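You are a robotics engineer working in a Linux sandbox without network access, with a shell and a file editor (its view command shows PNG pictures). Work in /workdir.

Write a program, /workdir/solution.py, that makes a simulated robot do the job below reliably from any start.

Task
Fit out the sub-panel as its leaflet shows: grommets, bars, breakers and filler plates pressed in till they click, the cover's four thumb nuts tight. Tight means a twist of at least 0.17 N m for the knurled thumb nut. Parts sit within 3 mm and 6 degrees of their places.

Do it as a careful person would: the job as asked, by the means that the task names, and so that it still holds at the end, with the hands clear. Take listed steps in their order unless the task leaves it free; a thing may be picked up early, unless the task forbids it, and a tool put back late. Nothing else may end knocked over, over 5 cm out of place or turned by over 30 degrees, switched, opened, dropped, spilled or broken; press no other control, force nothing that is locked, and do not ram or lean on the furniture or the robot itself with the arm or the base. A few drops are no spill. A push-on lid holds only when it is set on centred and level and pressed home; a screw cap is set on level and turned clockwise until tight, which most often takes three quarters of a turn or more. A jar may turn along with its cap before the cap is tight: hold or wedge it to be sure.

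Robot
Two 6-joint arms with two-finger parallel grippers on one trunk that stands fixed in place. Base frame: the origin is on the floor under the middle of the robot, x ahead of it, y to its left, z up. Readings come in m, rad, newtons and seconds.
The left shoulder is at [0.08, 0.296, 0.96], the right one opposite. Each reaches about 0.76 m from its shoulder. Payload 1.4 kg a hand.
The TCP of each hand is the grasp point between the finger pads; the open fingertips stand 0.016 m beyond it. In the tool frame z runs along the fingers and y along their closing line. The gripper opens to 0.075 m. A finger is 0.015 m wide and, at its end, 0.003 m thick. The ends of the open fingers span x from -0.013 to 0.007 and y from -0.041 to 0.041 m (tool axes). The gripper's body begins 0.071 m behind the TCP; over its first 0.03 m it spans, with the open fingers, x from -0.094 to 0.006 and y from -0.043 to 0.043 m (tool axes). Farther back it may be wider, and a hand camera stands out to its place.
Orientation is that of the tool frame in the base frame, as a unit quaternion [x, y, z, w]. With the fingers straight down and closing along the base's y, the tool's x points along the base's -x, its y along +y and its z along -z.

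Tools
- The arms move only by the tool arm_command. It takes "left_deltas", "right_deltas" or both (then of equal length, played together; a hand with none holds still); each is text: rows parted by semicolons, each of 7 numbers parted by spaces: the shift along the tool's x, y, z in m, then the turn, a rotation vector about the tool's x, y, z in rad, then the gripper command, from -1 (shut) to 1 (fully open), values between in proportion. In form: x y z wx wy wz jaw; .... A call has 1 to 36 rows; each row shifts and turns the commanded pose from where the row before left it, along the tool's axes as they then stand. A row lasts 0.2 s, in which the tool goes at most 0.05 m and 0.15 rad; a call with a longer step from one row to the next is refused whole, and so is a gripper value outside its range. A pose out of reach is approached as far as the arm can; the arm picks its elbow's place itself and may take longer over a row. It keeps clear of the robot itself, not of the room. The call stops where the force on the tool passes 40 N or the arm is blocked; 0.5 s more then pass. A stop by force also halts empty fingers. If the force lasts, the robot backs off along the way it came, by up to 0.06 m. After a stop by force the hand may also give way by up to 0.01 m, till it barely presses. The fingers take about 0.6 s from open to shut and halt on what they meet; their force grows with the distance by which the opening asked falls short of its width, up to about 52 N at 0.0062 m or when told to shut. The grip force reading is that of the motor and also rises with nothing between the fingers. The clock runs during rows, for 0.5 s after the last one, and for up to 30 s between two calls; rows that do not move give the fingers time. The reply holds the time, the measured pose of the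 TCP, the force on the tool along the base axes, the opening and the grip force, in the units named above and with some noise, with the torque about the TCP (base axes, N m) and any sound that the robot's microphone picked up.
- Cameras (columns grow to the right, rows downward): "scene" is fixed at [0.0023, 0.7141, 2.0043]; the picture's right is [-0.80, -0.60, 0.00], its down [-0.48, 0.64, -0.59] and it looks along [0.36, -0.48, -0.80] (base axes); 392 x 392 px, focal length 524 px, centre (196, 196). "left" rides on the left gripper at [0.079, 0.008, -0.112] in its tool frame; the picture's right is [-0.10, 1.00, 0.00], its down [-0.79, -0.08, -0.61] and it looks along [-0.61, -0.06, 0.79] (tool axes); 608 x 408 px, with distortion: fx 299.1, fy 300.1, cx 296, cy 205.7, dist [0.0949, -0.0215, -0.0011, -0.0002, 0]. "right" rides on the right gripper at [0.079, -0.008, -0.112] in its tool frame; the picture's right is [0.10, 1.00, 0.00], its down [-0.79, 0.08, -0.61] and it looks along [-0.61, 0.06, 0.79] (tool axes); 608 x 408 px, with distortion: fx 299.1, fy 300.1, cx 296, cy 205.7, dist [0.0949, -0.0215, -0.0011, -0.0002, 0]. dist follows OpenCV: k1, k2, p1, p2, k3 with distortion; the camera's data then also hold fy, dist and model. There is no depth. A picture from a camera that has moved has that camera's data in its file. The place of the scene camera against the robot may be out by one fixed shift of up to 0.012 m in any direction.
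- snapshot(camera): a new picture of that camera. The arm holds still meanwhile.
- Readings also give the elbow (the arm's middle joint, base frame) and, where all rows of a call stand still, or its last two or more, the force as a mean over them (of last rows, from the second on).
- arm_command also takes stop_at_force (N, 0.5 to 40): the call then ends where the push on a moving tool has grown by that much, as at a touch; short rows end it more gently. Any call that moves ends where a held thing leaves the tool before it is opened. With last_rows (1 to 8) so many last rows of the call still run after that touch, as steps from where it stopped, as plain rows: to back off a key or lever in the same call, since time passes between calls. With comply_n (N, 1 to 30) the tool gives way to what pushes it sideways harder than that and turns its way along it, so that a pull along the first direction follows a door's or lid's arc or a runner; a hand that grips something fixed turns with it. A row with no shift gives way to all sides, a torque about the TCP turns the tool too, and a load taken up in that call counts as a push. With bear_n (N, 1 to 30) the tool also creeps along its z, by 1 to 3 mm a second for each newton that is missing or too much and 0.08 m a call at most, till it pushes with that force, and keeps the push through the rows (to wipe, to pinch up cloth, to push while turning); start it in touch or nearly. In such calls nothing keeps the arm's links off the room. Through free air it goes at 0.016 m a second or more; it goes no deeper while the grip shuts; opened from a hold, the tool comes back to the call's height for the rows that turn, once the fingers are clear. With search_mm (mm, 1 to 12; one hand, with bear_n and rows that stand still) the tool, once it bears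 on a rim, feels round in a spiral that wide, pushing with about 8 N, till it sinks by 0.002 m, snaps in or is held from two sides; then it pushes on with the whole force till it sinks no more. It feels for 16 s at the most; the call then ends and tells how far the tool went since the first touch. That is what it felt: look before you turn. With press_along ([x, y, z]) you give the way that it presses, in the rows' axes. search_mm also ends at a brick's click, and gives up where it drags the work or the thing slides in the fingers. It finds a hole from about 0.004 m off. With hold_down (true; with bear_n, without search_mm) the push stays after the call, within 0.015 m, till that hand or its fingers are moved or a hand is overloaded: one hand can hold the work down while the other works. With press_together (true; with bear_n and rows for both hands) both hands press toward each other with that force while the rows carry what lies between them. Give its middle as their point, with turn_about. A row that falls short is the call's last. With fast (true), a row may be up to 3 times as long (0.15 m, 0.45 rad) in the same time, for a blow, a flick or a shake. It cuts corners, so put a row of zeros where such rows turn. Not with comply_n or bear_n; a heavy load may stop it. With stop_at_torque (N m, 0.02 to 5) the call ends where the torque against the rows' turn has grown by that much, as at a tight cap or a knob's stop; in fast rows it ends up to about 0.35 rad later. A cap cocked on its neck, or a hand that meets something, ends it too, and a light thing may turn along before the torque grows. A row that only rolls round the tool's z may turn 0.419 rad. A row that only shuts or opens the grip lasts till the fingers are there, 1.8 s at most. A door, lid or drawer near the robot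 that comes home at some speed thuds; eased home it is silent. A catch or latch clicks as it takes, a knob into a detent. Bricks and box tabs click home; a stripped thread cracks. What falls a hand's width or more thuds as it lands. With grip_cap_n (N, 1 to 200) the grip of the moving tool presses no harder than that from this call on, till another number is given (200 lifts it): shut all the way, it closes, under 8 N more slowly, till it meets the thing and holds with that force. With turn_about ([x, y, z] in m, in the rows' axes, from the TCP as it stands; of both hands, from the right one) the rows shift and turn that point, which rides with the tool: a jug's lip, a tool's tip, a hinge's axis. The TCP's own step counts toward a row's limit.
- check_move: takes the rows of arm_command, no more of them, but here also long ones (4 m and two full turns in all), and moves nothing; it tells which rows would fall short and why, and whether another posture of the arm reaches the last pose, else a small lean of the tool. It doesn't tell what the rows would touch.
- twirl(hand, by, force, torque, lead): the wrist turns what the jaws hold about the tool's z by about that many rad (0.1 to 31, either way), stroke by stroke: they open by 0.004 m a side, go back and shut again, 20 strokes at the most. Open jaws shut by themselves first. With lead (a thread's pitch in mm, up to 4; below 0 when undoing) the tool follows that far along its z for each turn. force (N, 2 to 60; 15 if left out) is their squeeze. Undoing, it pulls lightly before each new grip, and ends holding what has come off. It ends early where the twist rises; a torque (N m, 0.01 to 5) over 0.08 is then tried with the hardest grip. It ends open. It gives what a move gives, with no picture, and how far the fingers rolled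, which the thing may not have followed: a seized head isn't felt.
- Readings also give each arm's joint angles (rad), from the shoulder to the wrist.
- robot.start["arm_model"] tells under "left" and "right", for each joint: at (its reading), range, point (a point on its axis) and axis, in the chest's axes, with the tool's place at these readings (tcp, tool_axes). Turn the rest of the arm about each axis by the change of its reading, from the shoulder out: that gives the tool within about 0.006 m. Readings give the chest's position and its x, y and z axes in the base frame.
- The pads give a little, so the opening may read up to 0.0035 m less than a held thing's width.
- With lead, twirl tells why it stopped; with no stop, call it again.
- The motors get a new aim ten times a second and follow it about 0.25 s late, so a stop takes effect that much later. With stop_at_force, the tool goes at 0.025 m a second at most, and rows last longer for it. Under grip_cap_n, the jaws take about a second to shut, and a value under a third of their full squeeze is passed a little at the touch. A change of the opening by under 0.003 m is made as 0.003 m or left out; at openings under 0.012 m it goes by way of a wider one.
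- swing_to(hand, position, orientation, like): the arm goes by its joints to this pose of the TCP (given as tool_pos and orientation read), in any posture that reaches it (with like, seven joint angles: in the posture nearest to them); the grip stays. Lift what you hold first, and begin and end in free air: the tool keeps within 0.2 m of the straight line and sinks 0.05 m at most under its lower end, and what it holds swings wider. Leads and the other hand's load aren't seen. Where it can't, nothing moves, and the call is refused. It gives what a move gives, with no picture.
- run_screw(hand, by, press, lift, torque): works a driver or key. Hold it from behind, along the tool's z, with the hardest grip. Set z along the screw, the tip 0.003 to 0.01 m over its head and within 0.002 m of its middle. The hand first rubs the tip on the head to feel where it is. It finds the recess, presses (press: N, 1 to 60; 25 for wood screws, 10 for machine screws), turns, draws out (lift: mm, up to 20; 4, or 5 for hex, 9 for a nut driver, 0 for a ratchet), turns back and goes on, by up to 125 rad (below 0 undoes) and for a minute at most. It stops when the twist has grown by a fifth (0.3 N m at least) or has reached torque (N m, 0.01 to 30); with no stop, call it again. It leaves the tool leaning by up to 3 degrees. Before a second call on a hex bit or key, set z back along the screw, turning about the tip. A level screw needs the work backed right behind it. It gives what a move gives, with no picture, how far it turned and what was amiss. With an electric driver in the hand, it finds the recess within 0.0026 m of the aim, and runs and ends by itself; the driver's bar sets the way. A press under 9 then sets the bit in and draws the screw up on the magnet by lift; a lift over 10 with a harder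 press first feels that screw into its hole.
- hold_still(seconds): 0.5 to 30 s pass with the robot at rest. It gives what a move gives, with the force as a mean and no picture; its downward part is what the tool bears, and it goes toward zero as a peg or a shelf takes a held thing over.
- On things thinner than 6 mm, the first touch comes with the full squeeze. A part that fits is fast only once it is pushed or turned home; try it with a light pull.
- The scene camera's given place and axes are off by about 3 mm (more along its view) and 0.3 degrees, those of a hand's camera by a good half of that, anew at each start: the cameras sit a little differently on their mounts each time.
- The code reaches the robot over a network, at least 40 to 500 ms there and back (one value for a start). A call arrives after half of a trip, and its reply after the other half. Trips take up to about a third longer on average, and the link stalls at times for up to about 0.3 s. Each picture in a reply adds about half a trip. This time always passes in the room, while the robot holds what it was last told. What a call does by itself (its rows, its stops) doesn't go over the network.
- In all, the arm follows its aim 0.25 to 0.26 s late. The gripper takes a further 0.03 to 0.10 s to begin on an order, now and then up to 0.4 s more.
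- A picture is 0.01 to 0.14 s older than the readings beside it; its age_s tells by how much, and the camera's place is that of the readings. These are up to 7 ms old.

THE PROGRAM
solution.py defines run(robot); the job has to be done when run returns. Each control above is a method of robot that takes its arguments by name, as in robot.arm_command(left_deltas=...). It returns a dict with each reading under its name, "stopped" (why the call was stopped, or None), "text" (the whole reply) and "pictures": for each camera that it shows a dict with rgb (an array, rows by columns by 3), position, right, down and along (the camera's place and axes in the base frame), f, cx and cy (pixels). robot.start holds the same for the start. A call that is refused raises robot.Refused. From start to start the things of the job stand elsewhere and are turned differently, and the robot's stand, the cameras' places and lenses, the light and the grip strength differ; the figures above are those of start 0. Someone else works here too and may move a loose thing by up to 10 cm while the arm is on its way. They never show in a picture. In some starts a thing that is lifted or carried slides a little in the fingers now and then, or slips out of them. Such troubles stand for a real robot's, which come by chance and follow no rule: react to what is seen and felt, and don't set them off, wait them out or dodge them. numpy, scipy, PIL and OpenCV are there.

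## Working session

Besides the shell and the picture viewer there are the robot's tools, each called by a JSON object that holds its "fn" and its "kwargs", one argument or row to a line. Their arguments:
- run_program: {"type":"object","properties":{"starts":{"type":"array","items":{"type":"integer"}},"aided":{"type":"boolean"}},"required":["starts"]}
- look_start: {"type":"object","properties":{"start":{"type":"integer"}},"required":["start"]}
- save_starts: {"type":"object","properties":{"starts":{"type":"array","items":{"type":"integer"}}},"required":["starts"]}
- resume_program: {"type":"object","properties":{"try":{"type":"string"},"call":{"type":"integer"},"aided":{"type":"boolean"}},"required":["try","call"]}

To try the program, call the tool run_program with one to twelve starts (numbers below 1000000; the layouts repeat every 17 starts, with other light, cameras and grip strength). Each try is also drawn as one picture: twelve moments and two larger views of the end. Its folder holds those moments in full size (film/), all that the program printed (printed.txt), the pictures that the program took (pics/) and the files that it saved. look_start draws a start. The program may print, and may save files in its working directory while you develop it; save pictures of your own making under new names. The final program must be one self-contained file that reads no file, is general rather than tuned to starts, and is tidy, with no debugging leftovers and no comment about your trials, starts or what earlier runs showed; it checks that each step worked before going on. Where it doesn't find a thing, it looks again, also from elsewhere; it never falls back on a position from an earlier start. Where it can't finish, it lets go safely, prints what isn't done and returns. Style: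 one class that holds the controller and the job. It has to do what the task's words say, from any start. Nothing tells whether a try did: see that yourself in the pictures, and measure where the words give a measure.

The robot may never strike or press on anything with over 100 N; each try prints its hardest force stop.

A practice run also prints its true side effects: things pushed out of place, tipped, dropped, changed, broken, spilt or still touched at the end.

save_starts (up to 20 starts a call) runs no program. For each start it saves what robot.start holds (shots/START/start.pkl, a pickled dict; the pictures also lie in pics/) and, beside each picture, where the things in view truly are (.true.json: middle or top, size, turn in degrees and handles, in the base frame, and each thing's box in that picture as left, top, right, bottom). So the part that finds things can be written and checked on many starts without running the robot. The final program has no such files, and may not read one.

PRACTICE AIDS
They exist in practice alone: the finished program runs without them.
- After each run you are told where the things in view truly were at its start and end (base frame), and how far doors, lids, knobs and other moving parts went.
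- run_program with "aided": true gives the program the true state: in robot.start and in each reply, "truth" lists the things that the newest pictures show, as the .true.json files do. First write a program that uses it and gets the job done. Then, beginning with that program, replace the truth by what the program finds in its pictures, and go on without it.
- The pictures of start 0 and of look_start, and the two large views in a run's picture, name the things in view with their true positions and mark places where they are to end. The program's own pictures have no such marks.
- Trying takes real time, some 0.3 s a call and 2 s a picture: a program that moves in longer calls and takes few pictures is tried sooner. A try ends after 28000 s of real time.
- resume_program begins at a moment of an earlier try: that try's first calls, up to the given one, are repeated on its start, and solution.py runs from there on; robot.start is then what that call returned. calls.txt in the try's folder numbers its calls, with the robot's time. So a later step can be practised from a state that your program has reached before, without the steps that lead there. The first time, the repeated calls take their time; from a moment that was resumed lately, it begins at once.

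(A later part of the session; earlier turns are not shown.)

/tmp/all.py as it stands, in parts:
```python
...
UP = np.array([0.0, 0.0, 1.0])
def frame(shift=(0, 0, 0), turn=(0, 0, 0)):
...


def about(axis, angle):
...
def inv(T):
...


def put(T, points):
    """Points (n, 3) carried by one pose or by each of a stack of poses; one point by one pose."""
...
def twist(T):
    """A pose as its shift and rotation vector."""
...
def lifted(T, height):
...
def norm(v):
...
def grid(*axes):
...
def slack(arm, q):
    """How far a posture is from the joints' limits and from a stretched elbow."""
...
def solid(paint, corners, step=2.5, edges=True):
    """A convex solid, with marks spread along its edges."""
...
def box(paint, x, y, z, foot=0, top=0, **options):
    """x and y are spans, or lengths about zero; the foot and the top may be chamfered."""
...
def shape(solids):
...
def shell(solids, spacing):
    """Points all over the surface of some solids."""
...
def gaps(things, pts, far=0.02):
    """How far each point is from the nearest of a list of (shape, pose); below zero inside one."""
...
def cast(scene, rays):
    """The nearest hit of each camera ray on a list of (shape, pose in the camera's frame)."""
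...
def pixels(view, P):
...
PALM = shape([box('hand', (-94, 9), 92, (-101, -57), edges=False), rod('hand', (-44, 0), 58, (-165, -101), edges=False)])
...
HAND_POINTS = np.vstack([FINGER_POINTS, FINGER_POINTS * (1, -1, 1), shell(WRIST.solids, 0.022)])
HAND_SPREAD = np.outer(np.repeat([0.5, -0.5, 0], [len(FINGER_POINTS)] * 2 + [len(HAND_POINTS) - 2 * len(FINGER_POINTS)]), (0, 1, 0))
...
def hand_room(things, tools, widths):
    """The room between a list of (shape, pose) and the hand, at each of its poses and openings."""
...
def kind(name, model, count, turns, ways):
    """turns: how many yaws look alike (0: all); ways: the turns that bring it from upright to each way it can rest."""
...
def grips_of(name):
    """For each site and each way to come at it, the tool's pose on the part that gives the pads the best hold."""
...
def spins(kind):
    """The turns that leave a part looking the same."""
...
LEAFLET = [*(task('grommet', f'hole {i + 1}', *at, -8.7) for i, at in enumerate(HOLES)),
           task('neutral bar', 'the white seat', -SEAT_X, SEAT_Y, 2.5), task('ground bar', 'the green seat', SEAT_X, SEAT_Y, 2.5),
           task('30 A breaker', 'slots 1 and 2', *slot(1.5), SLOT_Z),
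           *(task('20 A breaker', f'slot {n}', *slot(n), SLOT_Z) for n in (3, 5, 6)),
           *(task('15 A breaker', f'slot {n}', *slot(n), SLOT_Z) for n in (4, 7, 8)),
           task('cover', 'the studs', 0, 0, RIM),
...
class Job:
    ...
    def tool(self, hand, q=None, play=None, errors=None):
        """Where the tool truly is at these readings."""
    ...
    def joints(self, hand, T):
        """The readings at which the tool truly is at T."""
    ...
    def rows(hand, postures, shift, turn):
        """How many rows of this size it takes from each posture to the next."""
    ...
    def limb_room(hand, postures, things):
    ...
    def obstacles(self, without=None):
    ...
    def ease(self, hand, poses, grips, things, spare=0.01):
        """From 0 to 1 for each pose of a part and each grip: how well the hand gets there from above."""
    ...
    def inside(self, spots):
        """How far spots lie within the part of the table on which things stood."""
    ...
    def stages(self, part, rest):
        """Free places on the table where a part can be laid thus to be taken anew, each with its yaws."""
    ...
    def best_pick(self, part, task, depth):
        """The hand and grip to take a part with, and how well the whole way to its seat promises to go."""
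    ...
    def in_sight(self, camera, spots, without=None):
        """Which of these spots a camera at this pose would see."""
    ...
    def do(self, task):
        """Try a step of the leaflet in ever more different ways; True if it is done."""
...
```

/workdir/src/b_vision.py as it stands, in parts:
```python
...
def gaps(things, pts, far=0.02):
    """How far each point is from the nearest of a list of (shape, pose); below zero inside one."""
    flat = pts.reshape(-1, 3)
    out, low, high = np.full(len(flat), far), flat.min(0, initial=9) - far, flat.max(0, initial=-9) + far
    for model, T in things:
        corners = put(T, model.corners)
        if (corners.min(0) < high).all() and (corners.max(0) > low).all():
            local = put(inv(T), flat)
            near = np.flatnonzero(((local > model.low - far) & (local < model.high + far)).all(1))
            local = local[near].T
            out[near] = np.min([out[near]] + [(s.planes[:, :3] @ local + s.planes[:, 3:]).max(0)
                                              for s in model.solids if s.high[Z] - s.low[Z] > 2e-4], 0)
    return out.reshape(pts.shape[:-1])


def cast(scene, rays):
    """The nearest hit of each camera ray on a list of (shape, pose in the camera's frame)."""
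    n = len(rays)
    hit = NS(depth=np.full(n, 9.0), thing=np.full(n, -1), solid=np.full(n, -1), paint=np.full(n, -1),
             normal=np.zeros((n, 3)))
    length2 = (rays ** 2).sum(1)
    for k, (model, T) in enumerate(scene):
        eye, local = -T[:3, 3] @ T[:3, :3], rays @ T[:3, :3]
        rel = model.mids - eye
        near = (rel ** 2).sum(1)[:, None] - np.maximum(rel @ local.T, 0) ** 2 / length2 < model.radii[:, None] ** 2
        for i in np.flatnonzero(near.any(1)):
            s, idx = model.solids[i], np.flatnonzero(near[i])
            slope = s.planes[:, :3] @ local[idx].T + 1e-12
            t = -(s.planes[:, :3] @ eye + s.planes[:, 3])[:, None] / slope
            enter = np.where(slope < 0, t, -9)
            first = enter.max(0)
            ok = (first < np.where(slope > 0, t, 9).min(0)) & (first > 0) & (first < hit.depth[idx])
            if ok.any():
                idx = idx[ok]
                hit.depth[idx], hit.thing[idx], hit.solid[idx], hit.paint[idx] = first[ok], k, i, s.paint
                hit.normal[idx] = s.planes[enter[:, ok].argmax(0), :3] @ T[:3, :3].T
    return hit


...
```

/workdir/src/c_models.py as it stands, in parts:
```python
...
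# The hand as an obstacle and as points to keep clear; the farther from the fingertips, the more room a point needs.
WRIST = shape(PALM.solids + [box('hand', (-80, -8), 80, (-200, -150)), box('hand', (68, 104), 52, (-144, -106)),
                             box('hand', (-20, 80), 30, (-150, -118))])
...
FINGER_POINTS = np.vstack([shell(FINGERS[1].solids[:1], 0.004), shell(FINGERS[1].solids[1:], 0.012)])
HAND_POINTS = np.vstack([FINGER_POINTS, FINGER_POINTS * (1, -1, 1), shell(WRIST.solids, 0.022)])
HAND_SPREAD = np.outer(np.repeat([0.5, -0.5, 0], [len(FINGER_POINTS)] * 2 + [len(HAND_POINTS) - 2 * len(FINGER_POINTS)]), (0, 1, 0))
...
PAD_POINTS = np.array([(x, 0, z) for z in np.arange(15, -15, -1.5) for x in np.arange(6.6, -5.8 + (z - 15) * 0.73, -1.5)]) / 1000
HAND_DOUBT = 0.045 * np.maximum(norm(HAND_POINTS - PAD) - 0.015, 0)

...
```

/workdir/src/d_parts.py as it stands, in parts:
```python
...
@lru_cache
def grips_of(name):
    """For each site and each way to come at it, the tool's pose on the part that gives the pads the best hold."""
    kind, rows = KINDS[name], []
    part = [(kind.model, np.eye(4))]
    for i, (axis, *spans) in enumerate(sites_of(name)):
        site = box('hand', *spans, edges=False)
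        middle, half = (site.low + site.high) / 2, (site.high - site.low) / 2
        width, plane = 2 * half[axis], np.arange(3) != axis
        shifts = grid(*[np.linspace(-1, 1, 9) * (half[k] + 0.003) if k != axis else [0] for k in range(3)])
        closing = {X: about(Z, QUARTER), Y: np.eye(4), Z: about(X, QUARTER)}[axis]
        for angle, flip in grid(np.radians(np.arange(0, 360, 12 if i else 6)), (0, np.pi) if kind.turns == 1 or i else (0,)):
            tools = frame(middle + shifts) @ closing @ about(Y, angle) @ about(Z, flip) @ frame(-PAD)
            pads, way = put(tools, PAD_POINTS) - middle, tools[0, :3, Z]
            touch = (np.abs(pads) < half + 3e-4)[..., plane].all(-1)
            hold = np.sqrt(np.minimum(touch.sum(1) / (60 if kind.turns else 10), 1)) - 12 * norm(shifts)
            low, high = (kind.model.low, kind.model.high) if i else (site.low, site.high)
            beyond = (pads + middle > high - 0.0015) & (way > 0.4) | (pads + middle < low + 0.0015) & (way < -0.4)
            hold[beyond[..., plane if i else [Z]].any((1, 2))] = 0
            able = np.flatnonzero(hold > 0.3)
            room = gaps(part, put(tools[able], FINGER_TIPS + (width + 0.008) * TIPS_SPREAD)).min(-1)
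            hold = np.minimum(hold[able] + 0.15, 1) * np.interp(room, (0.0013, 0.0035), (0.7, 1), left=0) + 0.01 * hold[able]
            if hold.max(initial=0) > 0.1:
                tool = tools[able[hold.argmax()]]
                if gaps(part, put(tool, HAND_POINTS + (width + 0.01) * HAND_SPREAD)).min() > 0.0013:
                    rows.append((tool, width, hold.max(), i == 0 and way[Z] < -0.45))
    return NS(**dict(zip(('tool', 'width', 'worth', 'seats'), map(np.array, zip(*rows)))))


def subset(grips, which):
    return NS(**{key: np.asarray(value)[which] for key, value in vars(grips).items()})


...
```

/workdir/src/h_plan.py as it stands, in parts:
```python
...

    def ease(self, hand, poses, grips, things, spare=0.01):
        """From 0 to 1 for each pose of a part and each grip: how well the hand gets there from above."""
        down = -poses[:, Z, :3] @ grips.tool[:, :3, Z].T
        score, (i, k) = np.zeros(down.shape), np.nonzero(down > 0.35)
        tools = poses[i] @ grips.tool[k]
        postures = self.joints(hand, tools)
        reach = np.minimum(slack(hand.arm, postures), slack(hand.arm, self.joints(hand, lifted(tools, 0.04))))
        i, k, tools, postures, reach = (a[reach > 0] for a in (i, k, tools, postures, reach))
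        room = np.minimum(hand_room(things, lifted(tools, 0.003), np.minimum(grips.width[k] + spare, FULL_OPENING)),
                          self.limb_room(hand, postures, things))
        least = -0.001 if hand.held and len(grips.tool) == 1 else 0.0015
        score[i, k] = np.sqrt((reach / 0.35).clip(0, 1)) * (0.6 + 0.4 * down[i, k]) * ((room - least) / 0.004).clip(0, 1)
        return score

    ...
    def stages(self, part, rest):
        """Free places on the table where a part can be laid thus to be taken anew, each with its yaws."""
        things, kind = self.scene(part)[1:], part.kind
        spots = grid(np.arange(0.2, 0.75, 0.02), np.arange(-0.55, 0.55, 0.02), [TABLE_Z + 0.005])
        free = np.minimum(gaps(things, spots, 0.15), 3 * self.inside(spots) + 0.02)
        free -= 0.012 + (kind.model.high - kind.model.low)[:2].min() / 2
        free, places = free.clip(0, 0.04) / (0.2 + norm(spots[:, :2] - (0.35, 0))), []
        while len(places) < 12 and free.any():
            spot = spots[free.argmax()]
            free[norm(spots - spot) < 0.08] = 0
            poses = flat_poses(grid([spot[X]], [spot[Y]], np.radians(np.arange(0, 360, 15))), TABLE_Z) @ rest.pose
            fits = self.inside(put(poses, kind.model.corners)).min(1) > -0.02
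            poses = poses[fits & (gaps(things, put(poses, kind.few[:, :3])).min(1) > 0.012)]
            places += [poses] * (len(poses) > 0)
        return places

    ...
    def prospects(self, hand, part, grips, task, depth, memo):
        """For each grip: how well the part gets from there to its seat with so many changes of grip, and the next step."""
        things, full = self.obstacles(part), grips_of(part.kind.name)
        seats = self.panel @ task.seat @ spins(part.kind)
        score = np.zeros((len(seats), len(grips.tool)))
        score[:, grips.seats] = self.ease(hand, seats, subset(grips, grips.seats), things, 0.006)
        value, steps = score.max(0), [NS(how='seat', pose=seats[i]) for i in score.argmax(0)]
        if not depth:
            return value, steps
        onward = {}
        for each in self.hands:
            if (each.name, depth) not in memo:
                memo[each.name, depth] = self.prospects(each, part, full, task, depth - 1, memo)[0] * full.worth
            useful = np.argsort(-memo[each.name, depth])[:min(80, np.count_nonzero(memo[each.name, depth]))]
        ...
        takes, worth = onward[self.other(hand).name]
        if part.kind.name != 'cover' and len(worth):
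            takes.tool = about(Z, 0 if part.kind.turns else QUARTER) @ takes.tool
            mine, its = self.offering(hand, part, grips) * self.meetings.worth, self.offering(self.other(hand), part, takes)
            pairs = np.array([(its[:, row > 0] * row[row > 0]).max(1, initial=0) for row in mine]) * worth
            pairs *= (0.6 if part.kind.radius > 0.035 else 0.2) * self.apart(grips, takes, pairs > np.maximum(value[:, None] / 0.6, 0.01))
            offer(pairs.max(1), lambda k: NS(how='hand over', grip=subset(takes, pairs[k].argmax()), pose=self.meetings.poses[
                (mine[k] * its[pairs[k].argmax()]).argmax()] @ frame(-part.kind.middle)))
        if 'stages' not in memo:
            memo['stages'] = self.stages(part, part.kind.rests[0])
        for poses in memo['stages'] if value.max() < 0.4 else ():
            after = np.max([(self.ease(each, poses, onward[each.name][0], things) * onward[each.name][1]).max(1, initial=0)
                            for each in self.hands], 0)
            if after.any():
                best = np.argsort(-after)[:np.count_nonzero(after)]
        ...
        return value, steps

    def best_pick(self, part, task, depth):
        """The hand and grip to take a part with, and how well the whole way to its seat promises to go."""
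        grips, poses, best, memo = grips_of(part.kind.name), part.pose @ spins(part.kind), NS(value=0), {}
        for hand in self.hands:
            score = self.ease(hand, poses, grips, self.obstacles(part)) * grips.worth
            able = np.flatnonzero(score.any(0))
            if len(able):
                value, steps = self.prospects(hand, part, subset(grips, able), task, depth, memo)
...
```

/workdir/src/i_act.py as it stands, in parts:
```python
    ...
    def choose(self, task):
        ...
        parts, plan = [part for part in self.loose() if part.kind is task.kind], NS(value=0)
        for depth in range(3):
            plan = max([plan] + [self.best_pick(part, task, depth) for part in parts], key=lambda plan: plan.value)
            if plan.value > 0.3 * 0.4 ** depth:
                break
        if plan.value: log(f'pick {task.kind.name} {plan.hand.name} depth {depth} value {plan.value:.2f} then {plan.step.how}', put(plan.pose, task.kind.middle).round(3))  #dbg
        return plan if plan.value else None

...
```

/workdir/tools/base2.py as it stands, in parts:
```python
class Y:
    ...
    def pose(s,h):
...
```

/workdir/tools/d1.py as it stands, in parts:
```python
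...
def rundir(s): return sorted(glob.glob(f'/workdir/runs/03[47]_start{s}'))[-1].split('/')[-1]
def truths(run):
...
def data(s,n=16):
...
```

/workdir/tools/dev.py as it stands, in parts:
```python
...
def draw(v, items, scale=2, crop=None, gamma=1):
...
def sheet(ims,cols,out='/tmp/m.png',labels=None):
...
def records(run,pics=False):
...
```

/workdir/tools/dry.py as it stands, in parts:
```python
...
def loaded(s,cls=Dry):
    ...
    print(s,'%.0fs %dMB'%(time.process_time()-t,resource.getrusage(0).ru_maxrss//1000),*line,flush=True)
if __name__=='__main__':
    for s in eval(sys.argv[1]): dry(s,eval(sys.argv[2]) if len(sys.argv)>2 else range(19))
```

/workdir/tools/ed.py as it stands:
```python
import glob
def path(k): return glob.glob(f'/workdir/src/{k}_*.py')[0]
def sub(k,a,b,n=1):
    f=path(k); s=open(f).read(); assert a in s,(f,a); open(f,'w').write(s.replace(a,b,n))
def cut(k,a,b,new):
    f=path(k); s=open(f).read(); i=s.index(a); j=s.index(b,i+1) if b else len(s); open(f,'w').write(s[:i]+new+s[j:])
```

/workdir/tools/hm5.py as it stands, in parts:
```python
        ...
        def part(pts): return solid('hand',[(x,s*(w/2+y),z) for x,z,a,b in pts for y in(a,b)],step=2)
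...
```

View /tmp/m.png

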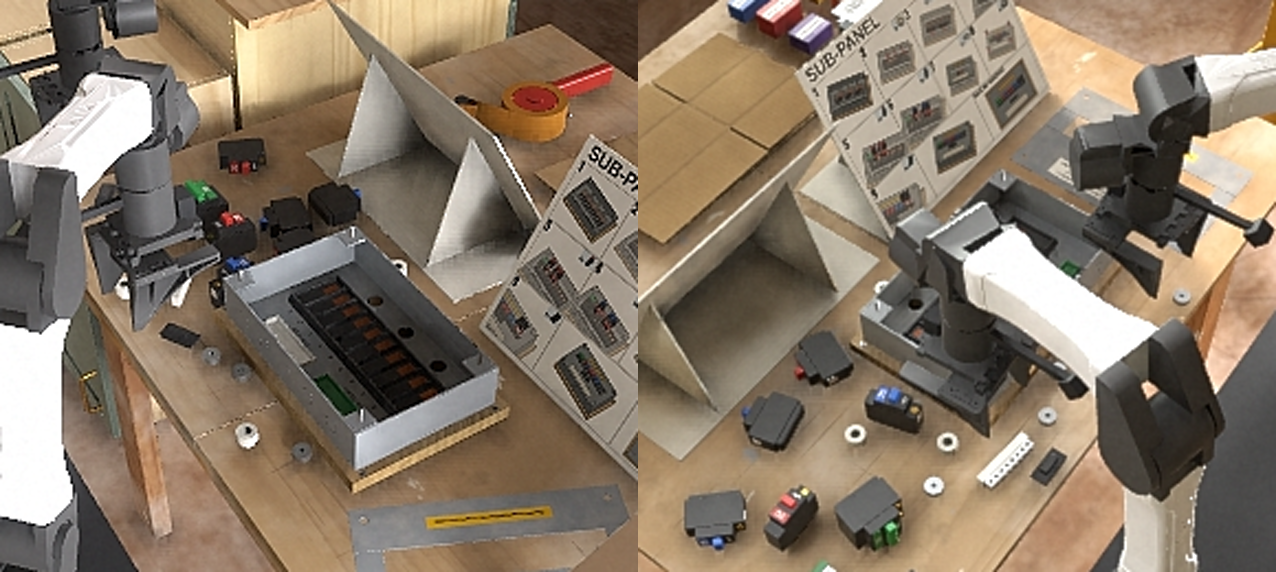

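```bash
cd /workdir/tools; python3 - <<'E'
from d1 import *
from collections import Counter
for s in range(17,29):
    T=truths(rundir(s)); c=Counter(t['name'][:8] for t in T)
    print(s,len(T),c['cable gr'],c['knurled '],c['filler p'],[(t['name'][:5],t['centre'][:2]) for t in T if t['name'][:3] in('cab','knu')] if s in(17,26) else '')
print(Counter(t['name'] for n,k,r in records(rundir(26)) for t in r.get('truth',[])))
E
python3 - <<'E'
from d1 import *
J,V,TR=data(26); P=np.array([0.650,0.047,0.755]); ims=[]
for i,v in enumerate(V):
    uv=pixels(v,put(inv(v.pose),P))
    if (uv>0).all() and (uv<v.size).all() and len(ims)<4 and J.in_sight(v.pose,np.array([P+0.006*UP]))[0]>=0: 
        ims.append(draw(v,[([uv],(255,0,255))],2,(uv[0]-75,uv[1]-60,uv[0]+75,uv[1]+60))); print(i,v.pose[:3,3].round(2))
sheet(ims,4)
E
```

```text
17 18 3 4 1 [('cable', [0.372, 0.213]), ('cable', [0.385, -0.12]), ('knurl', [0.429, -0.179]), ('knurl', [0.413, 0.03]), ('knurl', [0.432, -0.018]), ('knurl', [0.517, 0.403]), ('cable', [0.719, 0.041])]
18 16 3 3 0 
19 19 3 4 2 
20 19 3 4 2 
21 19 3 4 2 
22 19 3 4 2 
23 18 3 4 1 
24 19 3 4 2 
25 18 3 3 2 
26 17 3 4 0 [('cable', [0.429, 0.198]), ('cable', [0.536, 0.26]), ('knurl', [0.407, 0.257]), ('knurl', [0.377, 0.016]), ('knurl', [0.302, -0.196]), ('knurl', [0.347, 0.084]), ('cable', [0.657, 0.049])]
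27 16 3 3 0 
28 17 3 4 0 
Counter({'knurled thumb nut': 152, 'twenty amp breaker': 117, 'fifteen amp breaker': 117, 'cable grommet': 82, 'panel cover': 39, 'neutral bar': 39, 'ground bar': 39, 'thirty amp breaker': 39})
0 [0.14 0.3  1.11]
1 [0.26 0.3  1.12]
2 [0.3  0.32 1.11]
3 [0.27 0.23 1.11]
```

View /tmp/m.png

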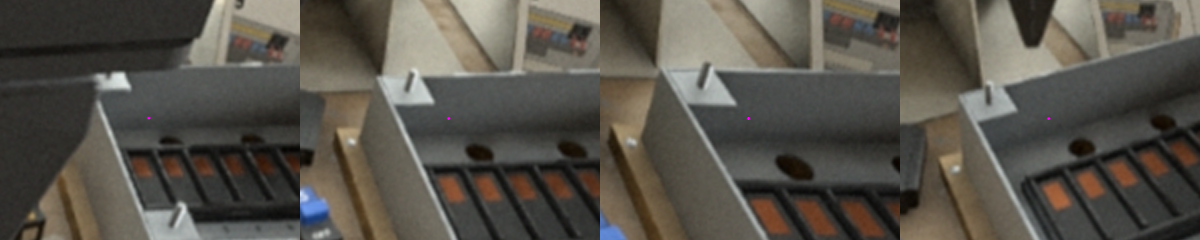

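```bash
cd /workdir/tools && cat > /tmp/e3.py <<'E'
from ed import *
cut('c',"WRIST = shape(","LIMBS = ",'''CAMERA = put(about(Y, -0.657), grid((-14, 14), (-23, 23), (-14, 14))) + (88, 0, -124)
WRIST = shape(PALM.solids + [box('hand', (-80, -8), 80, (-200, -150)), solid('hand', CAMERA), box('hand', (-20, 85), 30, (-146, -120))])
''')
sub('c',"shell(WRIST.solids, 0.022)])","shell(WRIST.solids, 0.022), CAMERA / 1000])")
sub('c',"HAND_DOUBT = 0.045 *","HAND_DOUBT = 0.035 *")
E
PYTHONPATH=. python3 /tmp/e3.py; cat > p3.py <<'E'
from dry import *
for s,P in((17,(0.710,0.036)),(26,(0.650,0.047))):
    J=loaded(s); J.parts=[p for p in J.parts if norm(put(p.pose,p.kind.middle)[:2]-P)>0.02]; th=J.obstacles()
    print(s,'local',(put(inv(J.panel),np.r_[P,0.75])*1000).round())
    R=Rotation.random(60000,random_state=1).as_rotvec()
    for name,d in(('top',(0,0,0.021)),('right',(0,-0.018,0.012))):
      for h in J.hands:
        tools=frame(np.r_[P,0.74]+d,R)@frame((0,0,-0.014)); q=J.joints(h,tools); ok=np.flatnonzero(slack(h.arm,q)+0.1*(q[:,2]<0.5)>0.02)
        if not len(ok): continue
        r=np.minimum(hand_room(th,tools[ok],0),J.limb_room(h,q[ok],th))
        for k in np.argsort(-r)[:2]: i=ok[k]; print('  ',name,h.name,'room %.1f lean %.0f head %.0f'%(r[k]*1000,np.degrees(np.arccos(-tools[i,Z,Z])),np.degrees(np.arctan2(tools[i,Y,Z],tools[i,X,Z]))),q[i].round(2))
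E
python3 p3.py; python3 p2.py 17 "[(0.73,0.22)]" | tail -3
```

```text
17 local [-121.  150.  -12.]
   top left room -2.3 lean 54 head -36 [-0.39  1.31  0.92 -0.04  0.21  1.32]
   top left room -2.4 lean 50 head -21 [-0.3   1.36  0.81  0.08  0.06 -1.35]
   top right room -3.1 lean 57 head 30 [ 0.4   1.52  0.55  0.   -0.12  1.43]
   top right room -3.1 lean 56 head 54 [ 0.44  1.48  0.57  0.1  -0.42 -1.6 ]
   right left room -2.9 lean 47 head 7 [-0.45  1.49  0.52  0.39 -0.39 -1.81]
   right left room -2.9 lean 45 head -22 [-0.33  1.52  0.46  0.36  0.06 -1.49]
   right right room -3.5 lean 53 head 35 [ 0.35  1.56  0.47  0.11 -0.22  1.58]
   right right room -3.6 lean 52 head 24 [ 0.4   1.52  0.48  0.15 -0.02  1.28]
26 local [-80. 129. -12.]
   top left room -1.6 lean 44 head 3 [-0.47  1.24  0.84  0.37 -0.36 -0.46]
   top left room -1.6 lean 44 head -2 [-0.48  1.23  0.85  0.34 -0.3  -0.16]
   top right room -1.8 lean 46 head 30 [ 0.49  1.42  0.54  0.38 -0.04  0.55]
   top right room -1.8 lean 38 head 25 [ 0.63  1.5   0.39  0.6   0.1  -1.57]
   right left room -1.4 lean 38 head -33 [-0.39  1.4   0.5   0.58  0.12 -0.16]
   right left room -1.5 lean 42 head -39 [-0.36  1.32  0.71  0.4   0.21 -0.22]
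   right right room -2.1 lean 43 head 35 [ 0.57  1.27  0.95  0.17 -0.04 -1.55]
   right right room -2.3 lean 41 head 29 [ 0.45  1.39  0.63  0.39 -0.05  0.97]
15 A breaker [0.725 0.216 0.752] [ 1.  -0.1  0. ] [-0.1 -1.   0. ]
   left slack 0.30/0.28 room -2.0 limb 32 lean 54 head -4 w 46 [-0.13  1.35  0.75  0.09 -0.03 -0.01]
   left slack 0.63/0.65 room -14.8 limb 32 lean 66 head -4 w 46 [-0.13  1.28  1.08 -0.38 -0.04  0.  ]
```

```bash
cd /workdir/tools && sed -i 's/; th=J.obstacles()/; th=J.obstacles()+[(shape([box("steel",330,210,(0,RIM))]),J.panel)]/; s/60000/250000/' p3.py && python3 p3.py
```

```text
17 local [-121.  150.  -12.]
   top left room -7.1 lean 58 head -46 [-0.2   1.57  0.53  0.1   0.51 -1.45]
   top left room -9.0 lean 60 head -61 [-0.26  1.53  0.45  0.26  0.69  0.93]
   top right room -28.6 lean 59 head 33 [ 0.38  1.51  0.62 -0.1  -0.18  1.5 ]
   top right room -28.9 lean 60 head 37 [ 0.37  1.57  0.5  -0.04 -0.25  1.46]
   right left room -12.9 lean 80 head -66 [-0.21  1.7   0.45 -0.33  0.93  0.36]
   right left room -14.3 lean 76 head -68 [-0.22  1.7   0.38 -0.12  0.94  0.63]
   right right room -28.6 lean 53 head 35 [ 0.35  1.56  0.47  0.11 -0.22  1.58]
   right right room -29.6 lean 52 head 7 [0.47 1.45 0.63 0.1  0.26 1.59]
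26 local [-80. 129. -12.]
   top left room -11.9 lean 84 head -86 [-0.14  1.64  0.5  -0.09  1.34  0.47]
   top left room -12.0 lean 87 head -86 [-0.13  1.63  0.64 -0.5   1.35  0.28]
   top right room -22.5 lean 54 head 72 [ 0.42  1.48  0.45  0.45 -0.66 -1.1 ]
   top right room -23.0 lean 50 head 67 [ 0.45  1.43  0.53  0.44 -0.53 -1.16]
   right left room -15.0 lean 72 head -71 [-0.16  1.7   0.53 -0.07  0.99 -1.61]
   right left room -16.2 lean 75 head -72 [-0.16  1.76  0.45 -0.12  1.02 -1.65]
   right right room -21.9 lean 108 head 11 [ 0.54  2.    0.63 -1.4   0.32  1.56]
   right right room -22.3 lean 107 head 6 [ 0.57  2.01  0.6  -1.38  0.44  1.61]
```

```bash
cd /workdir/tools && cat > /tmp/e4.py <<'E'
from ed import *
cut('b',"    flat = pts.reshape(-1, 3)\n    out, low","def cast(",'''    flat = np.ascontiguousarray(pts.reshape(-1, 3).T)
    out, low, high = np.full(flat.shape[1], far), flat.min(1, initial=9) - far, flat.max(1, initial=-9) + far
    for model, T in things:
        corners = put(T, model.corners)
        if (corners.min(0) < high).all() and (corners.max(0) > low).all():
            local = T[:3, :3].T @ (flat - T[:3, 3:])
            near = np.flatnonzero((np.abs(local - model.corners.mean(0)[:, None]) < (model.high - model.low)[:, None] / 2 + far).all(0))
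            local = local[:, near]
            for s in model.solids if len(near) else ():
                if s.high[Z] - s.low[Z] > 4e-4:
                    out[near] = np.minimum(out[near], (s.planes[:, :3] @ local + s.planes[:, 3:]).max(0))
    return out.reshape(pts.shape[:-1])


''')
sub('h',"least = -0.001 if","least = -0.0005 if")
sub('d',"12 if i else 6","6 if i in (0, 1, 2) else 12")
E
PYTHONPATH=. python3 /tmp/e4.py; cat > p4.py <<'E'
from p2 import *
J=loaded(17); p=[p for p in J.parts if p.kind.name=='cover'][0]; g=grips_of('cover'); seat=(J.panel@LEAFLET[12].seat)[None]
for h in J.hands:
    a=J.ease(h,p.pose[None],g,J.obstacles(p))[0]; b=J.ease(h,seat,g,J.obstacles(p))[0]
    for k in np.flatnonzero((a+b>0)&(np.abs(g.tool[:,0,3])<0.015)): print(h.name,'%.2f %.2f'%(a[k],b[k]),g.seats[k],g.tool[k,:3,2].round(1),g.tool[k,:3,1].round(),J.joints(h,p.pose@g.tool[k]).round(1),J.joints(h,seat[0]@g.tool[k]).round(1)) if k%2==0 else 0
E
python3 p4.py | cut -c1-150
```

```text
left 0.00 0.28 True [ 0.7  0.  -0.7] [0. 1. 0.] [-1.1  1.6  0.2  0.6 -0.4 -0.5] [-0.5  1.2  0.7  0.8  0.7  0.9]
right 0.87 0.00 True [ 0.7  0.  -0.7] [0. 1. 0.] [-0.3  0.7  2.1 -0.6  0.1  0.1] [0.6 1.4 0.2 2.  0.6 2.4]
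right 0.92 0.00 True [ 0.6  0.  -0.8] [0. 1. 0.] [-0.3  0.7  1.9 -0.1  0.1  0.1] [0.5 1.3 0.2 1.8 0.5 2.2]
right 0.00 0.79 True [-0.4  0.  -0.9] [ 0. -1. -0.] [-0.4  1.5  0.2  1.8 -0.  -3. ] [ 0.4  1.   0.9  1.1 -0.4 -1.1]
right 0.00 0.95 True [-0.5  0.  -0.9] [ 0. -1. -0.] [-0.4  1.5  0.2  1.9 -0.  -3. ] [ 0.3  0.9  1.   1.  -0.5 -1.1]
right 0.00 0.90 True [-0.7  0.  -0.7] [ 0. -1. -0.] [-0.4  1.5  0.2  2.  -0.  -3.1] [ 0.3  0.9  1.2  0.8 -0.7 -1.2]
right 0.00 0.84 True [-0.8  0.  -0.6] [ 0. -1. -0.] [-0.4  1.6  0.2  2.2 -0.  -3.1] [ 0.2  0.9  1.3  0.6 -0.9 -1.2]
right 0.00 0.80 False [-0.9  0.  -0.5] [ 0. -1. -0.] [-0.4  1.6  0.2  2.3 -0.1 -3.1] [ 0.2  0.9  1.4  0.5 -1.  -1.1]
```

```bash
cd /workdir/tools && cat > /tmp/e5.py <<'E'
from ed import *
cut('h',"            fits = self.inside(","            places +=",'''            skins = put(poses, kind.skin)
            poses = poses[(self.inside(skins).min(1) > -0.01 - 0.35 * kind.radius) & (gaps(things, skins).min(1) > 0.012)
                          & (gaps(self.bounds, skins, 0.05).min(1) > 0.04)]
''')
sub('h',"free[norm(spots - spot) < 0.08] = 0","free[norm(spots - spot) < 0.06] = 0")
E
PYTHONPATH=. python3 /tmp/e5.py; ./par dry.py "range(17,23)" "range(23,29)"
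```

```text
17 24s 154MB 0:r65 1:r83 2:FAIL(no grommet w [[0.71, 0.04]]) 3:l50h 4:l49sr98 5:l57 6:l15 7:l30h 8:l04sl12 9:r15 10:l05s[travel/stand slack -0.13]r18 11:FAIL(no 15 A brea [[0.73, 0.22]]) 12:r31sr61 13:l98a231/6 14:r85a99/42 15:r89a240/6 16:l75a69/48 17:r15 18:l37sr75
18 28s 154MB 0:r42 1:r80 2:r85 3:l43h[travel/rest slack -0.07] 4:l43h 5:l21[travel/rest slack -0.02]sl55 6:l07h 7:l23h 8:FAIL(no 20 A brea [[0.71, 0.13]]) 9:l07h 10:l02hsr17 11:l01h[travel/rest slack -0.07]sr18 12:r85 13:l96a207/12[travel/wind slack -0.06] 14:r85[travel/rest slack -0.06]a87/42 15:r99a240/0 16:l75a42/48 17:r21 18:l37sr75
19 17s 154MB 0:r89 1:r89 2:r89 3:l51h[travel/hand_over slack -0.03] 4:l26h[travel/hand_over slack -0.03] 5:r35h[travel/rest slack -0.03] 6:l16 7:l37h 8:l07sr19 9:r19 10:l12 11:l11h[travel/rest slack -0.02] 12:r60 13:l99[travel/pick slack -0.02]a240/0 14:r96a168/18 15:l69a240/0 16:-- 17:l13sr26 18:l47sr94
20 41s 154MB 0:r89 1:r89 2:r89 3:l58h 4:l58h 5:l29[travel/rest slack -0.04]h 6:l09h 7:l31h 8:r03sr15 9:l09h 10:l07h 11:l03h[travel/hover slack -0.06] 12:r77 13:r99a240/6 14:r93a147/18 15:r99a240/0 16:-- 17:r26 18:r70
21 36s 154MB 0:l85 1:r85[travel/rest slack -0.04] 2:l45sr89 3:l30[travel/rest slack -0.03]h 4:l52h 5:l29[travel/reach slack -0.18]h[travel/rest slack -0.04] 6:l18 7:l60 8:l15 9:l06sl17 10:l04hh[travel/rest slack -0.03] 11:l04hh 12:r93 13:l99a240/6 14:r89a105/36 15:r99a240/6 16:l85a102/42 17:l11 18:l37sr75
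22 47s 154MB 0:r85 1:r89 2:r80 3:l33h 4:l34[travel/pick slack -0.03][travel/reach slack -0.03]h 5:l34h 6:l08h 7:l15h 8:l01hsr19 9:l08h 10:l08h 11:l08h 12:r98 13:l98a234/6 14:r93a114/30 15:r99a240/0 16:r34a87/48 17:r21 18:l42sr85
23 35s 153MB 0:l89 1:l42 2:l27sr78 3:l58[travel/rest slack -0.08]h 4:l58h 5:l38h 6:l19 7:l29h 8:l07h[travel/rest slack -0.05] 9:l19 10:l06hh 11:FAIL(no 15 A brea [[0.25, 0.02]]) 12:FAIL(no cover wit [[0.38, -0.35]]) 13:l99a240/0 14:r98a234/6 15:r96[travel/pick slack -0.02]a240/0 16:l46[travel/pick slack -0.05][travel/hover slack -0.11]a228/12[travel/wind slack -0.06] 17:l16[travel/pick slack -0.06] 18:l41sr85
24 44s 153MB 0:l85 1:r89 2:r85 3:l97 4:l45h 5:l28h 6:l08h 7:l06h 8:-- 9:l09sr19 10:l08h 11:l08h 12:r98 13:l99a240/0 14:r93a123/30 15:r99a240/6 16:l89a96/36 17:l12sr24 18:l30sr85
25 43s 153MB 0:l89 1:r89 2:r79 3:l97[travel/rest slack -0.03] 4:l43h 5:l29sl76 6:l09sl19 7:l30h 8:l07h 9:l19 10:l08h 11:l04hh 12:r98 13:l99a240/0 14:r96a141/24 15:r99a240/0 16:l75a132/30 17:l12 18:l43sr85
26 26s 153MB 0:l85 1:r80[travel/rest slack -0.02] 2:-- 3:l54h 4:l48h 5:l27sl69 6:l18 7:l26h 8:l04hh[travel/rest slack -0.38] 9:l18[travel/hover slack -0.21][slide/hover slack -0.21] 10:l05sl14 11:l02hsr19 12:r93 13:l99a240/6 14:r89a111/36 15:r99a240/6 16:l85a108/42 17:r21 18:l37sr75
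27 41s 153MB 0:l88 1:r89 2:r89 3:l49h 4:l49sr98 5:l39h 6:l10h 7:l33h 8:l08h 9:l19 10:l08h[travel/rest slack -0.08] 11:l06h 12:r49sr98 13:l99a240/0 14:r96a153/24 15:r99a240/0 16:l93a135/30 17:l15 18:l51
28 34s 153MB 0:l89 1:l89 2:r37 3:l42h 4:l46h 5:l29sl76 6:l19 7:l70 8:l07sl19 9:l19 10:l08h 11:l07sl18 12:FAIL(no cover wit [[0.41, -0.33]]) 13:l99a240/0 14:r96a138/24 15:r99a240/0 16:r49hPFAIL(there is no  [[0.28, 0.0]]) 17:r18 18:l41sr86
```

```bash
cd /workdir/tools && cat > /tmp/e6.py <<'E'
from ed import *
sub('h',"def ease(self, hand, poses, grips, things, spare=0.01):","def ease(self, hand, poses, grips, things, spare=0.01, doubt=0.0015, rise=0.04):")
sub('h',"lifted(tools, 0.04))))","lifted(tools, rise))))")
sub('h',"least = -0.0005 if hand.held and len(grips.tool) == 1 else 0.0015","least = -0.0005 if hand.held and len(grips.tool) == 1 else doubt")
sub('h',"((room - least) / 0.004).clip(0, 1)","((room - least) / (0.001 + 2 * doubt)).clip(0, 1)")
sub('h',"things, 0.006)","things, 0.006, 0.0008, 0.04 + 0.04 * part.kind.name.endswith('breaker'))")
E
PYTHONPATH=. python3 /tmp/e6.py; python3 p2.py 17 "[(0.73,0.22)]" | tail -4;python3 p2.py 18 "[(0.71,0.13)]" | tail -5; python3 p2.py 23 "[(0.25,0.02),(0.38,-0.35)]" | tail -n +2; python3 - <<'E'
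from dry import *
for s in (23,28):
    J=loaded(s); p=[p for p in J.parts if p.kind.name=='cover'][0]; print(s,np.degrees(twist(inv(J.panel)@p.pose)[5]).round(),[len(x) for x in J.stages(p,p.kind.rests[0])])
    g=grips_of('cover')
    for h in J.hands: print(h.name,J.ease(h,p.pose[None],g,J.obstacles(p)).max(),J.ease(h,(J.panel@LEAFLET[12].seat)[None],g,J.obstacles(p)).max())
E
```

```text
15 A breaker [0.725 0.216 0.752] [ 1.  -0.1  0. ] [-0.1 -1.   0. ]
   left slack 0.30/0.28 room -2.0 limb 32 lean 54 head -4 w 46 [-0.13  1.35  0.75  0.09 -0.03 -0.01]
   left slack 0.48/0.49 room -6.3 limb 32 lean 60 head -4 w 46 [-0.13  1.3   0.93 -0.15 -0.03 -0.  ]
   left slack 0.63/0.65 room -14.8 limb 32 lean 66 head -4 w 46 [-0.13  1.28  1.08 -0.38 -0.04  0.  ]
[[-3.02, 2.58], [-1.54, 2.06], [0.03, 3.05], [-1.54, 1.54], [-1.54, 1.54], [-2.06, 2.06]] [[0.06, 0.3, 0.919], [0.02, -0.0, 0.041], [-0.0, 0.0, 0.264], [-0.06, -0.0, 0.245], [0.0, 0.0, 0.074], [0.0, 0.0, 0.0], [0.044, -0.0, 0.166]]
20 A breaker [0.713 0.127 0.752] [0.8 0.6 0. ] [ 0.6 -0.8  0. ]
   left slack -0.01/-0.15 room -4.1 limb 32 lean 42 head -50 w 50 [-0.15  1.45  0.44  0.7   0.43  0.6 ]
   left slack 0.36/0.36 room -4.9 limb 32 lean 54 head -50 w 65 [-0.12  1.33  0.81  0.25  0.56  0.52]
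   left slack 0.54/0.54 room -9.0 limb 32 lean 54 head -50 w 50 [-0.11  1.24  0.99  0.16  0.56  0.52]
15 A breaker [0.254 0.018 0.752] [-0.6 -0.8  0. ] [-0.8  0.6  0. ]
   left slack 0.26/0.26 room -2.4 limb 32 lean 12 head -123 w 46 [-0.82  0.54  2.11  0.48  0.25 -1.8 ]
   left slack 0.20/0.20 room -2.9 limb 32 lean 6 head -123 w 46 [-0.88  0.56  2.08  0.52  0.15 -1.86]
   left slack 0.47/0.36 room -3.5 limb 32 lean 18 head 147 w 65 [-0.89  0.9   1.52  1.07  0.14 -0.28]
   right slack 0.58/0.58 room -0.0 limb 32 lean 6 head 147 w 65 [ 1.01  0.66  1.85  0.69 -0.12 -1.48]
   right slack 0.55/0.55 room -0.2 limb 32 lean 6 head 147 w 50 [ 0.98  0.66  1.8   0.74 -0.12 -1.51]
   right slack 0.37/0.37 room -1.4 limb 32 lean 42 head 147 w 65 [ 0.84  0.74  1.79  0.8  -0.74 -1.69]
cover [ 0.384 -0.353  0.751] [0. 0. 1.] [-0.2  1.   0. ]
   right slack 0.89/0.93 room 11.3 limb 32 lean 18 head 14 w 14 [-0.28  0.49  2.17  0.28 -0.15 -0.43]
   right slack 0.99/1.03 room 11.3 limb 32 lean 18 head 14 w 14 [-0.24  0.54  2.07  0.31 -0.14 -0.4 ]
   right slack 0.80/0.84 room 11.3 limb 32 lean 18 head 14 w 14 [-0.31  0.43  2.26  0.25 -0.16 -0.47]
23 103.0 [6, 2]
left 0.0 0.9912590402935223
right 1.0 0.9978087581473093
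28 92.0 [6, 6, 2]
left 0.0 0.9912590402935223
right 1.0 0.9912590402935222
```

```bash
cd /workdir/tools && cat > /tmp/e7.py <<'E'
from ed import *
sub('h',"-0.01 - 0.35 * kind.radius","-0.005 - 0.5 * kind.radius")
sub('h',"free[norm(spots - spot) < 0.06] = 0","free[norm(spots - spot) < (0.04 if kind.name == 'cover' else 0.07)] = 0")
sub('d',"def grips_of(name):","def grips_of(name, shallow=False):")
sub('d','''the best hold."""''','''the best hold,
    or the shallowest that will do."""''')
sub('d',"            if hold.max(initial=0) > 0.1:\n","""            if shallow:
                hold = (hold > 0.5) * (0.4 - 5 * shifts[able] @ way)
            if hold.max(initial=0) > 0.1:
""")
cut('h',"    def best_pick(","        for hand in self.hands:\n            score = self.ease(hand, poses, grips, self.obstacles(part))",'''    def best_pick(self, part, task, depth, shallow):
        """The hand and grip to take a part with, and how well the whole way to its seat promises to go."""
        grips, poses, best, memo = grips_of(part.kind.name, shallow), part.pose @ spins(part.kind), NS(value=0), {}
''')
cut('i',"        for depth in range(3):\n            plan = max(","        if plan.value: log",'''        for shallow, depth, enough in ((False, 0, 0.3), (False, 1, 0.1), (False, 2, 0.02), (True, 1, 0.02), (True, 2, 0)):
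            plan = max([plan] + [self.best_pick(part, task, depth, shallow) for part in parts], key=lambda plan: plan.value)
            if plan.value > enough:
                break
''')
E
PYTHONPATH=. python3 /tmp/e7.py; ./par dry.py "[17,18]" "[23,28]"  | sed 's/\[travel[^]]*-0.0[0-9]\]//g'; V=1 python3 dry.py [28] [16] | grep -v "travel\|CHECK" | cut -c1-200
```

```text
17 30s 153MB 0:r75 1:r85 2:FAIL(no grommet w [[0.71, 0.04]]) 3:l50h 4:l36 5:l55 6:l36 7:l28h 8:l11sl30 9:r38 10:l12sr32 11:FAIL(no 15 A brea [[0.73, 0.22]]) 12:r38sr77 13:l98a234/6 14:r85a99/42 15:r89a240/6 16:l75a66/48 17:r39 18:l37sr75
18 14s 153MB 0:r75 1:r80 2:r85 3:l43h 4:l43h 5:l20h 6:l18h 7:l23h 8:FAIL(no 20 A brea [[0.71, 0.13]]) 9:l18h 10:l02s[travel/stand slack -0.17]r43 11:FAIL(no 15 A brea [[0.57, 0.13]]) 12:r85 13:l96a204/12 14:r85a84/42 15:r99a240/0 16:l75a42/48 17:r52 18:l37sr75
23 39s 153MB 0:l93 1:l43 2:l28sr78 3:l58h 4:l58h 5:l35h 6:l48 7:l29h 8:l18h 9:l48 10:l16hh 11:FAIL(no 15 A brea [[0.25, 0.02]]) 12:r42sr98 13:l99a240/0 14:r98a234/6 15:r96a240/0 16:l46a228/12 17:l41 18:l44sr94
28 10s 153MB 0:l93 1:l89 2:r73 3:l42h 4:l46h 5:l27sl70 6:l48 7:l69 8:l17sl48 9:l48 10:l22h 11:l16sr48 12:r48sr96 13:l99a240/0 14:r96a138/24 15:r99a240/0 16:r68a147/24 17:r45 18:l42sr85
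pick thumb nut left depth 0 value 0.97 then seat [ 0.274 -0.104  0.748]
seat left depth 0 value 0.98
28 2s 119MB 16:l96a150/24
```

```bash
cd /workdir/tools && cat > p2.py <<'E'
from dry import *
def why(J,p,n=3,shallow=True):
    g=grips_of(p.kind.name,shallow); poses=p.pose@spins(p.kind)
    for h in J.hands:
        tools=(poses[:,None]@g.tool).reshape(-1,4,4); q=J.joints(h,tools); sl=slack(h.arm,q); ok=np.flatnonzero((sl>-0.05)&(tools[:,Z,Z]<-0.3))
        if not len(ok): continue
        w=np.tile(g.width,len(poses))[ok]; th=J.obstacles(p)
        R=np.array([hand_room([t],lifted(tools[ok],0.003),w+0.01) for t in th]); r=R.min(0); s2=slack(h.arm,J.joints(h,lifted(tools[ok],0.04)))
        for k in np.argsort(-np.minimum(np.minimum(sl[ok],s2)/20,r))[:n]:
            i=ok[k]; m=R[:,k].argmin(); print('  ',h.name,'slack %.2f/%.2f room %.1f (%s) lean %.0f head %.0f w %.0f'%(sl[i],s2[k],r[k]*1000,{0:'table',1:'panel',len(th)-1:'trunk',len(th)-2:'back'}.get(m) or th[m][1][:2,3].round(2),np.degrees(np.arccos(-tools[i,Z,Z])),np.degrees(np.arctan2(tools[i,Y,Z],tools[i,X,Z])),w[k]*1000),q[i].round(2))
if __name__=='__main__':
  for s,x,y in eval(sys.argv[1]):
    J=loaded(s); p=min(J.parts,key=lambda p:norm(put(p.pose,p.kind.middle)[:2]-(x,y))); print(s,p.kind.name,put(p.pose,p.kind.middle).round(3),p.pose[:3,2].round(1),p.pose[:3,1].round(1))
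    order=[t.kind for t in LEAFLET]; J.parts=[o for o in J.parts if o is p or order.index(o.kind)>order.index(p.kind)]; why(J,p)
E
python3 p2.py "[(17,0.73,0.22),(18,0.71,0.13),(18,0.57,0.13),(23,0.25,0.02)]"
```

```text
17 15 A breaker [0.725 0.216 0.752] [ 1.  -0.1  0. ] [-0.1 -1.   0. ]
18 20 A breaker [0.713 0.127 0.752] [0.8 0.6 0. ] [ 0.6 -0.8  0. ]
   left slack 0.39/0.37 room -2.2 ([0.57 0.24]) lean 54 head -50 w 65 [-0.12  1.3   0.84  0.25  0.56  0.52]
   left slack 0.79/0.81 room -8.2 (table) lean 66 head -50 w 50 [-0.08  1.21  1.24 -0.28  0.68  0.41]
   left slack 0.54/0.53 room -9.0 ([0.57 0.24]) lean 54 head -50 w 50 [-0.11  1.23  0.99  0.17  0.56  0.52]
18 15 A breaker [0.569 0.128 0.752] [ 0.5 -0.9  0. ] [-0.9 -0.5  0. ]
   left slack 0.76/0.72 room 4.3 (panel) lean 36 head -62 w 46 [-0.26  1.01  1.21  0.49  0.42  0.73]
   left slack 0.96/0.96 room 3.6 (panel) lean 48 head -62 w 46 [-0.21  0.94  1.45  0.16  0.58  0.68]
   left slack 0.89/0.85 room 2.3 (panel) lean 42 head -62 w 46 [-0.24  0.98  1.34  0.32  0.5   0.71]
   right slack 0.37/0.33 room -2.0 (panel) lean 42 head 28 w 65 [0.76 1.25 0.82 0.35 0.13 0.16]
   right slack 0.79/0.78 room -2.1 (panel) lean 54 head 28 w 65 [ 0.78  1.11  1.24 -0.14  0.18  0.14]
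   right slack 0.49/0.45 room -2.2 (panel) lean 42 head 28 w 50 [0.78 1.19 0.94 0.29 0.15 0.18]
23 15 A breaker [0.254 0.018 0.752] [-0.6 -0.8  0. ] [-0.8  0.6  0. ]
   left slack 0.71/0.58 room -0.6 (panel) lean 6 head 147 w 65 [-0.91  0.72  1.74  0.83  0.08 -0.31]
   left slack 0.83/0.83 room -0.7 (panel) lean 30 head -123 w 46 [-0.89  0.49  2.11  0.4   0.55  1.23]
   left slack 0.92/0.79 room -2.2 (panel) lean 6 head -33 w 50 [-0.88  0.68  1.79  0.62  0.02 -0.29]
   right slack 0.53/0.53 room -0.6 (panel) lean 6 head 147 w 65 [ 0.88  0.66  1.83  0.72 -0.12  1.53]
   right slack 0.45/0.45 room -0.8 (panel) lean 18 head 147 w 50 [ 0.88  0.68  1.78  0.78 -0.33 -1.61]
   right slack 0.59/0.59 room -1.5 (trunk) lean 6 head 147 w 65 [ 1.01  0.64  1.84  0.72 -0.12 -1.47]
```

```bash
cd /workdir/tools && cat > /tmp/e8.py <<'E'
from ed import *
cut('d',"def grips_of(","    kind, rows =",'''def grips_of(name, every=False):
    """For each site and each way to come at it, the tool's pose on the part that holds best, or every one that holds."""
''')
cut('d',"            if shallow:","\n\ndef subset",'''            for k in np.flatnonzero(hold > 0.3)[::2] if every else np.argsort(-hold)[:int(hold.any())]:
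                if hold[k] > 0.1 and gaps(part, put(tools[able[k]], HAND_POINTS + (width + 0.01) * HAND_SPREAD)).min() > 0.0013:
                    rows.append((tools[able[k]], width, hold[k], i == 0 and way[Z] < -0.45, 100 * i + 10 * flip + angle))
    return NS(**dict(zip(('tool', 'width', 'worth', 'seats', 'way'), map(np.array, zip(*rows)))))
''')
sub('h',"task, depth, shallow)","task, depth, every)"); sub('h',"part.kind.name, shallow)","part.kind.name, every)")
sub('i',"for shallow, depth","for every, depth"); sub('i',"task, depth, shallow)","task, depth, every)")
sub('h',"            able = np.flatnonzero(score.any(0))\n","""            able = np.argsort(-score.max(0))[:np.count_nonzero(score.any(0))]
            able = able[np.unique(grips.way[able], return_index=True)[1]]
""")
cut('h',"        if 'stages' not in memo","            after = np.max(",'''        rests = part.kind.rests[:(value.max() < 0.4) * (1 if depth < 2 else 9)]
        for i, rest in enumerate(rests):
            memo[i] = memo[i] if i in memo else self.stages(part, rest)
        for poses in (poses for i in range(len(rests)) for poses in memo[i]):
''')
E
PYTHONPATH=. python3 /tmp/e8.py; python3 p2.py "[(17,0.73,0.22),(18,0.71,0.13),(23,0.25,0.02)]";  ./par dry.py "[17,18]" "[23]"  | sed 's/\[travel[^]]*-0.0[0-9]\]//g'
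```

```text
17 15 A breaker [0.725 0.216 0.752] [ 1.  -0.1  0. ] [-0.1 -1.   0. ]
   left slack 0.30/0.28 room 0.7 (back) lean 54 head -4 w 46 [-0.13  1.35  0.75  0.09 -0.03 -0.01]
   left slack 0.48/0.49 room -0.1 (table) lean 60 head -4 w 46 [-0.13  1.3   0.93 -0.15 -0.03 -0.  ]
   left slack 0.63/0.65 room -14.8 (table) lean 66 head -4 w 46 [-0.13  1.28  1.08 -0.38 -0.04  0.  ]
18 20 A breaker [0.713 0.127 0.752] [0.8 0.6 0. ] [ 0.6 -0.8  0. ]
   left slack 0.29/0.28 room -0.1 ([0.57 0.24]) lean 54 head -50 w 65 [-0.13  1.33  0.74  0.3   0.55  0.51]
   left slack 0.34/0.33 room -1.1 ([0.57 0.24]) lean 54 head -50 w 65 [-0.12  1.32  0.79  0.27  0.56  0.52]
   left slack 0.34/0.33 room -1.1 ([0.57 0.24]) lean 54 head -50 w 65 [-0.12  1.31  0.79  0.28  0.56  0.52]
23 15 A breaker [0.254 0.018 0.752] [-0.6 -0.8  0. ] [-0.8  0.6  0. ]
   left slack 0.71/0.58 room -0.6 (panel) lean 6 head 147 w 65 [-0.91  0.72  1.74  0.83  0.08 -0.31]
   left slack 0.15/0.15 room -0.8 (panel) lean 0 head -123 w 46 [-0.93  0.56  2.03  0.6   0.05 -1.91]
   left slack 0.72/0.59 room -1.5 (panel) lean 6 head 147 w 65 [-0.91  0.72  1.75  0.82  0.08 -0.31]
   right slack 0.50/0.50 room 2.2 (panel) lean 18 head 147 w 65 [ 0.93  0.63  1.83  0.76 -0.33 -1.56]
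   right slack 0.37/0.37 room 1.8 (panel) lean 42 head 147 w 65 [ 0.84  0.73  1.79  0.81 -0.74 -1.69]
   right slack 0.58/0.58 room 0.2 (panel) lean 6 head 147 w 65 [ 1.01  0.65  1.84  0.71 -0.12 -1.48]
17 33s 153MB 0:r75 1:r85 2:FAIL(no grommet w [[0.71, 0.04]]) 3:l50h 4:l36 5:l55 6:l36 7:l28h 8:l11sl30 9:r38 10:l12sr32 11:FAIL(no 15 A brea [[0.73, 0.22]]) 12:r38sr77 13:l98a234/6 14:r85a99/42 15:r89a240/6 16:l75a66/48 17:r39 18:l37sr75
18 18s 153MB 0:r75 1:r80 2:r85 3:l43h 4:l43h 5:l20h 6:l18h 7:l23h 8:FAIL(no 20 A brea [[0.71, 0.13]]) 9:l18h 10:l03sl16h 11:l02sl21h 12:r85 13:l96a204/12 14:r85a87/42 15:r99a240/0 16:l75a42/48 17:r52 18:l37sr75
23 50s 154MB 0:l93 1:l43 2:l28sr78 3:l58h 4:l58h 5:l35h 6:l48 7:l29h 8:l18h 9:l48 10:l16hh 11:r01hh 12:r42sr98 13:l99a240/0 14:r98a231/6 15:r96a240/0 16:l46a228/12 17:l41 18:l44sr94
```

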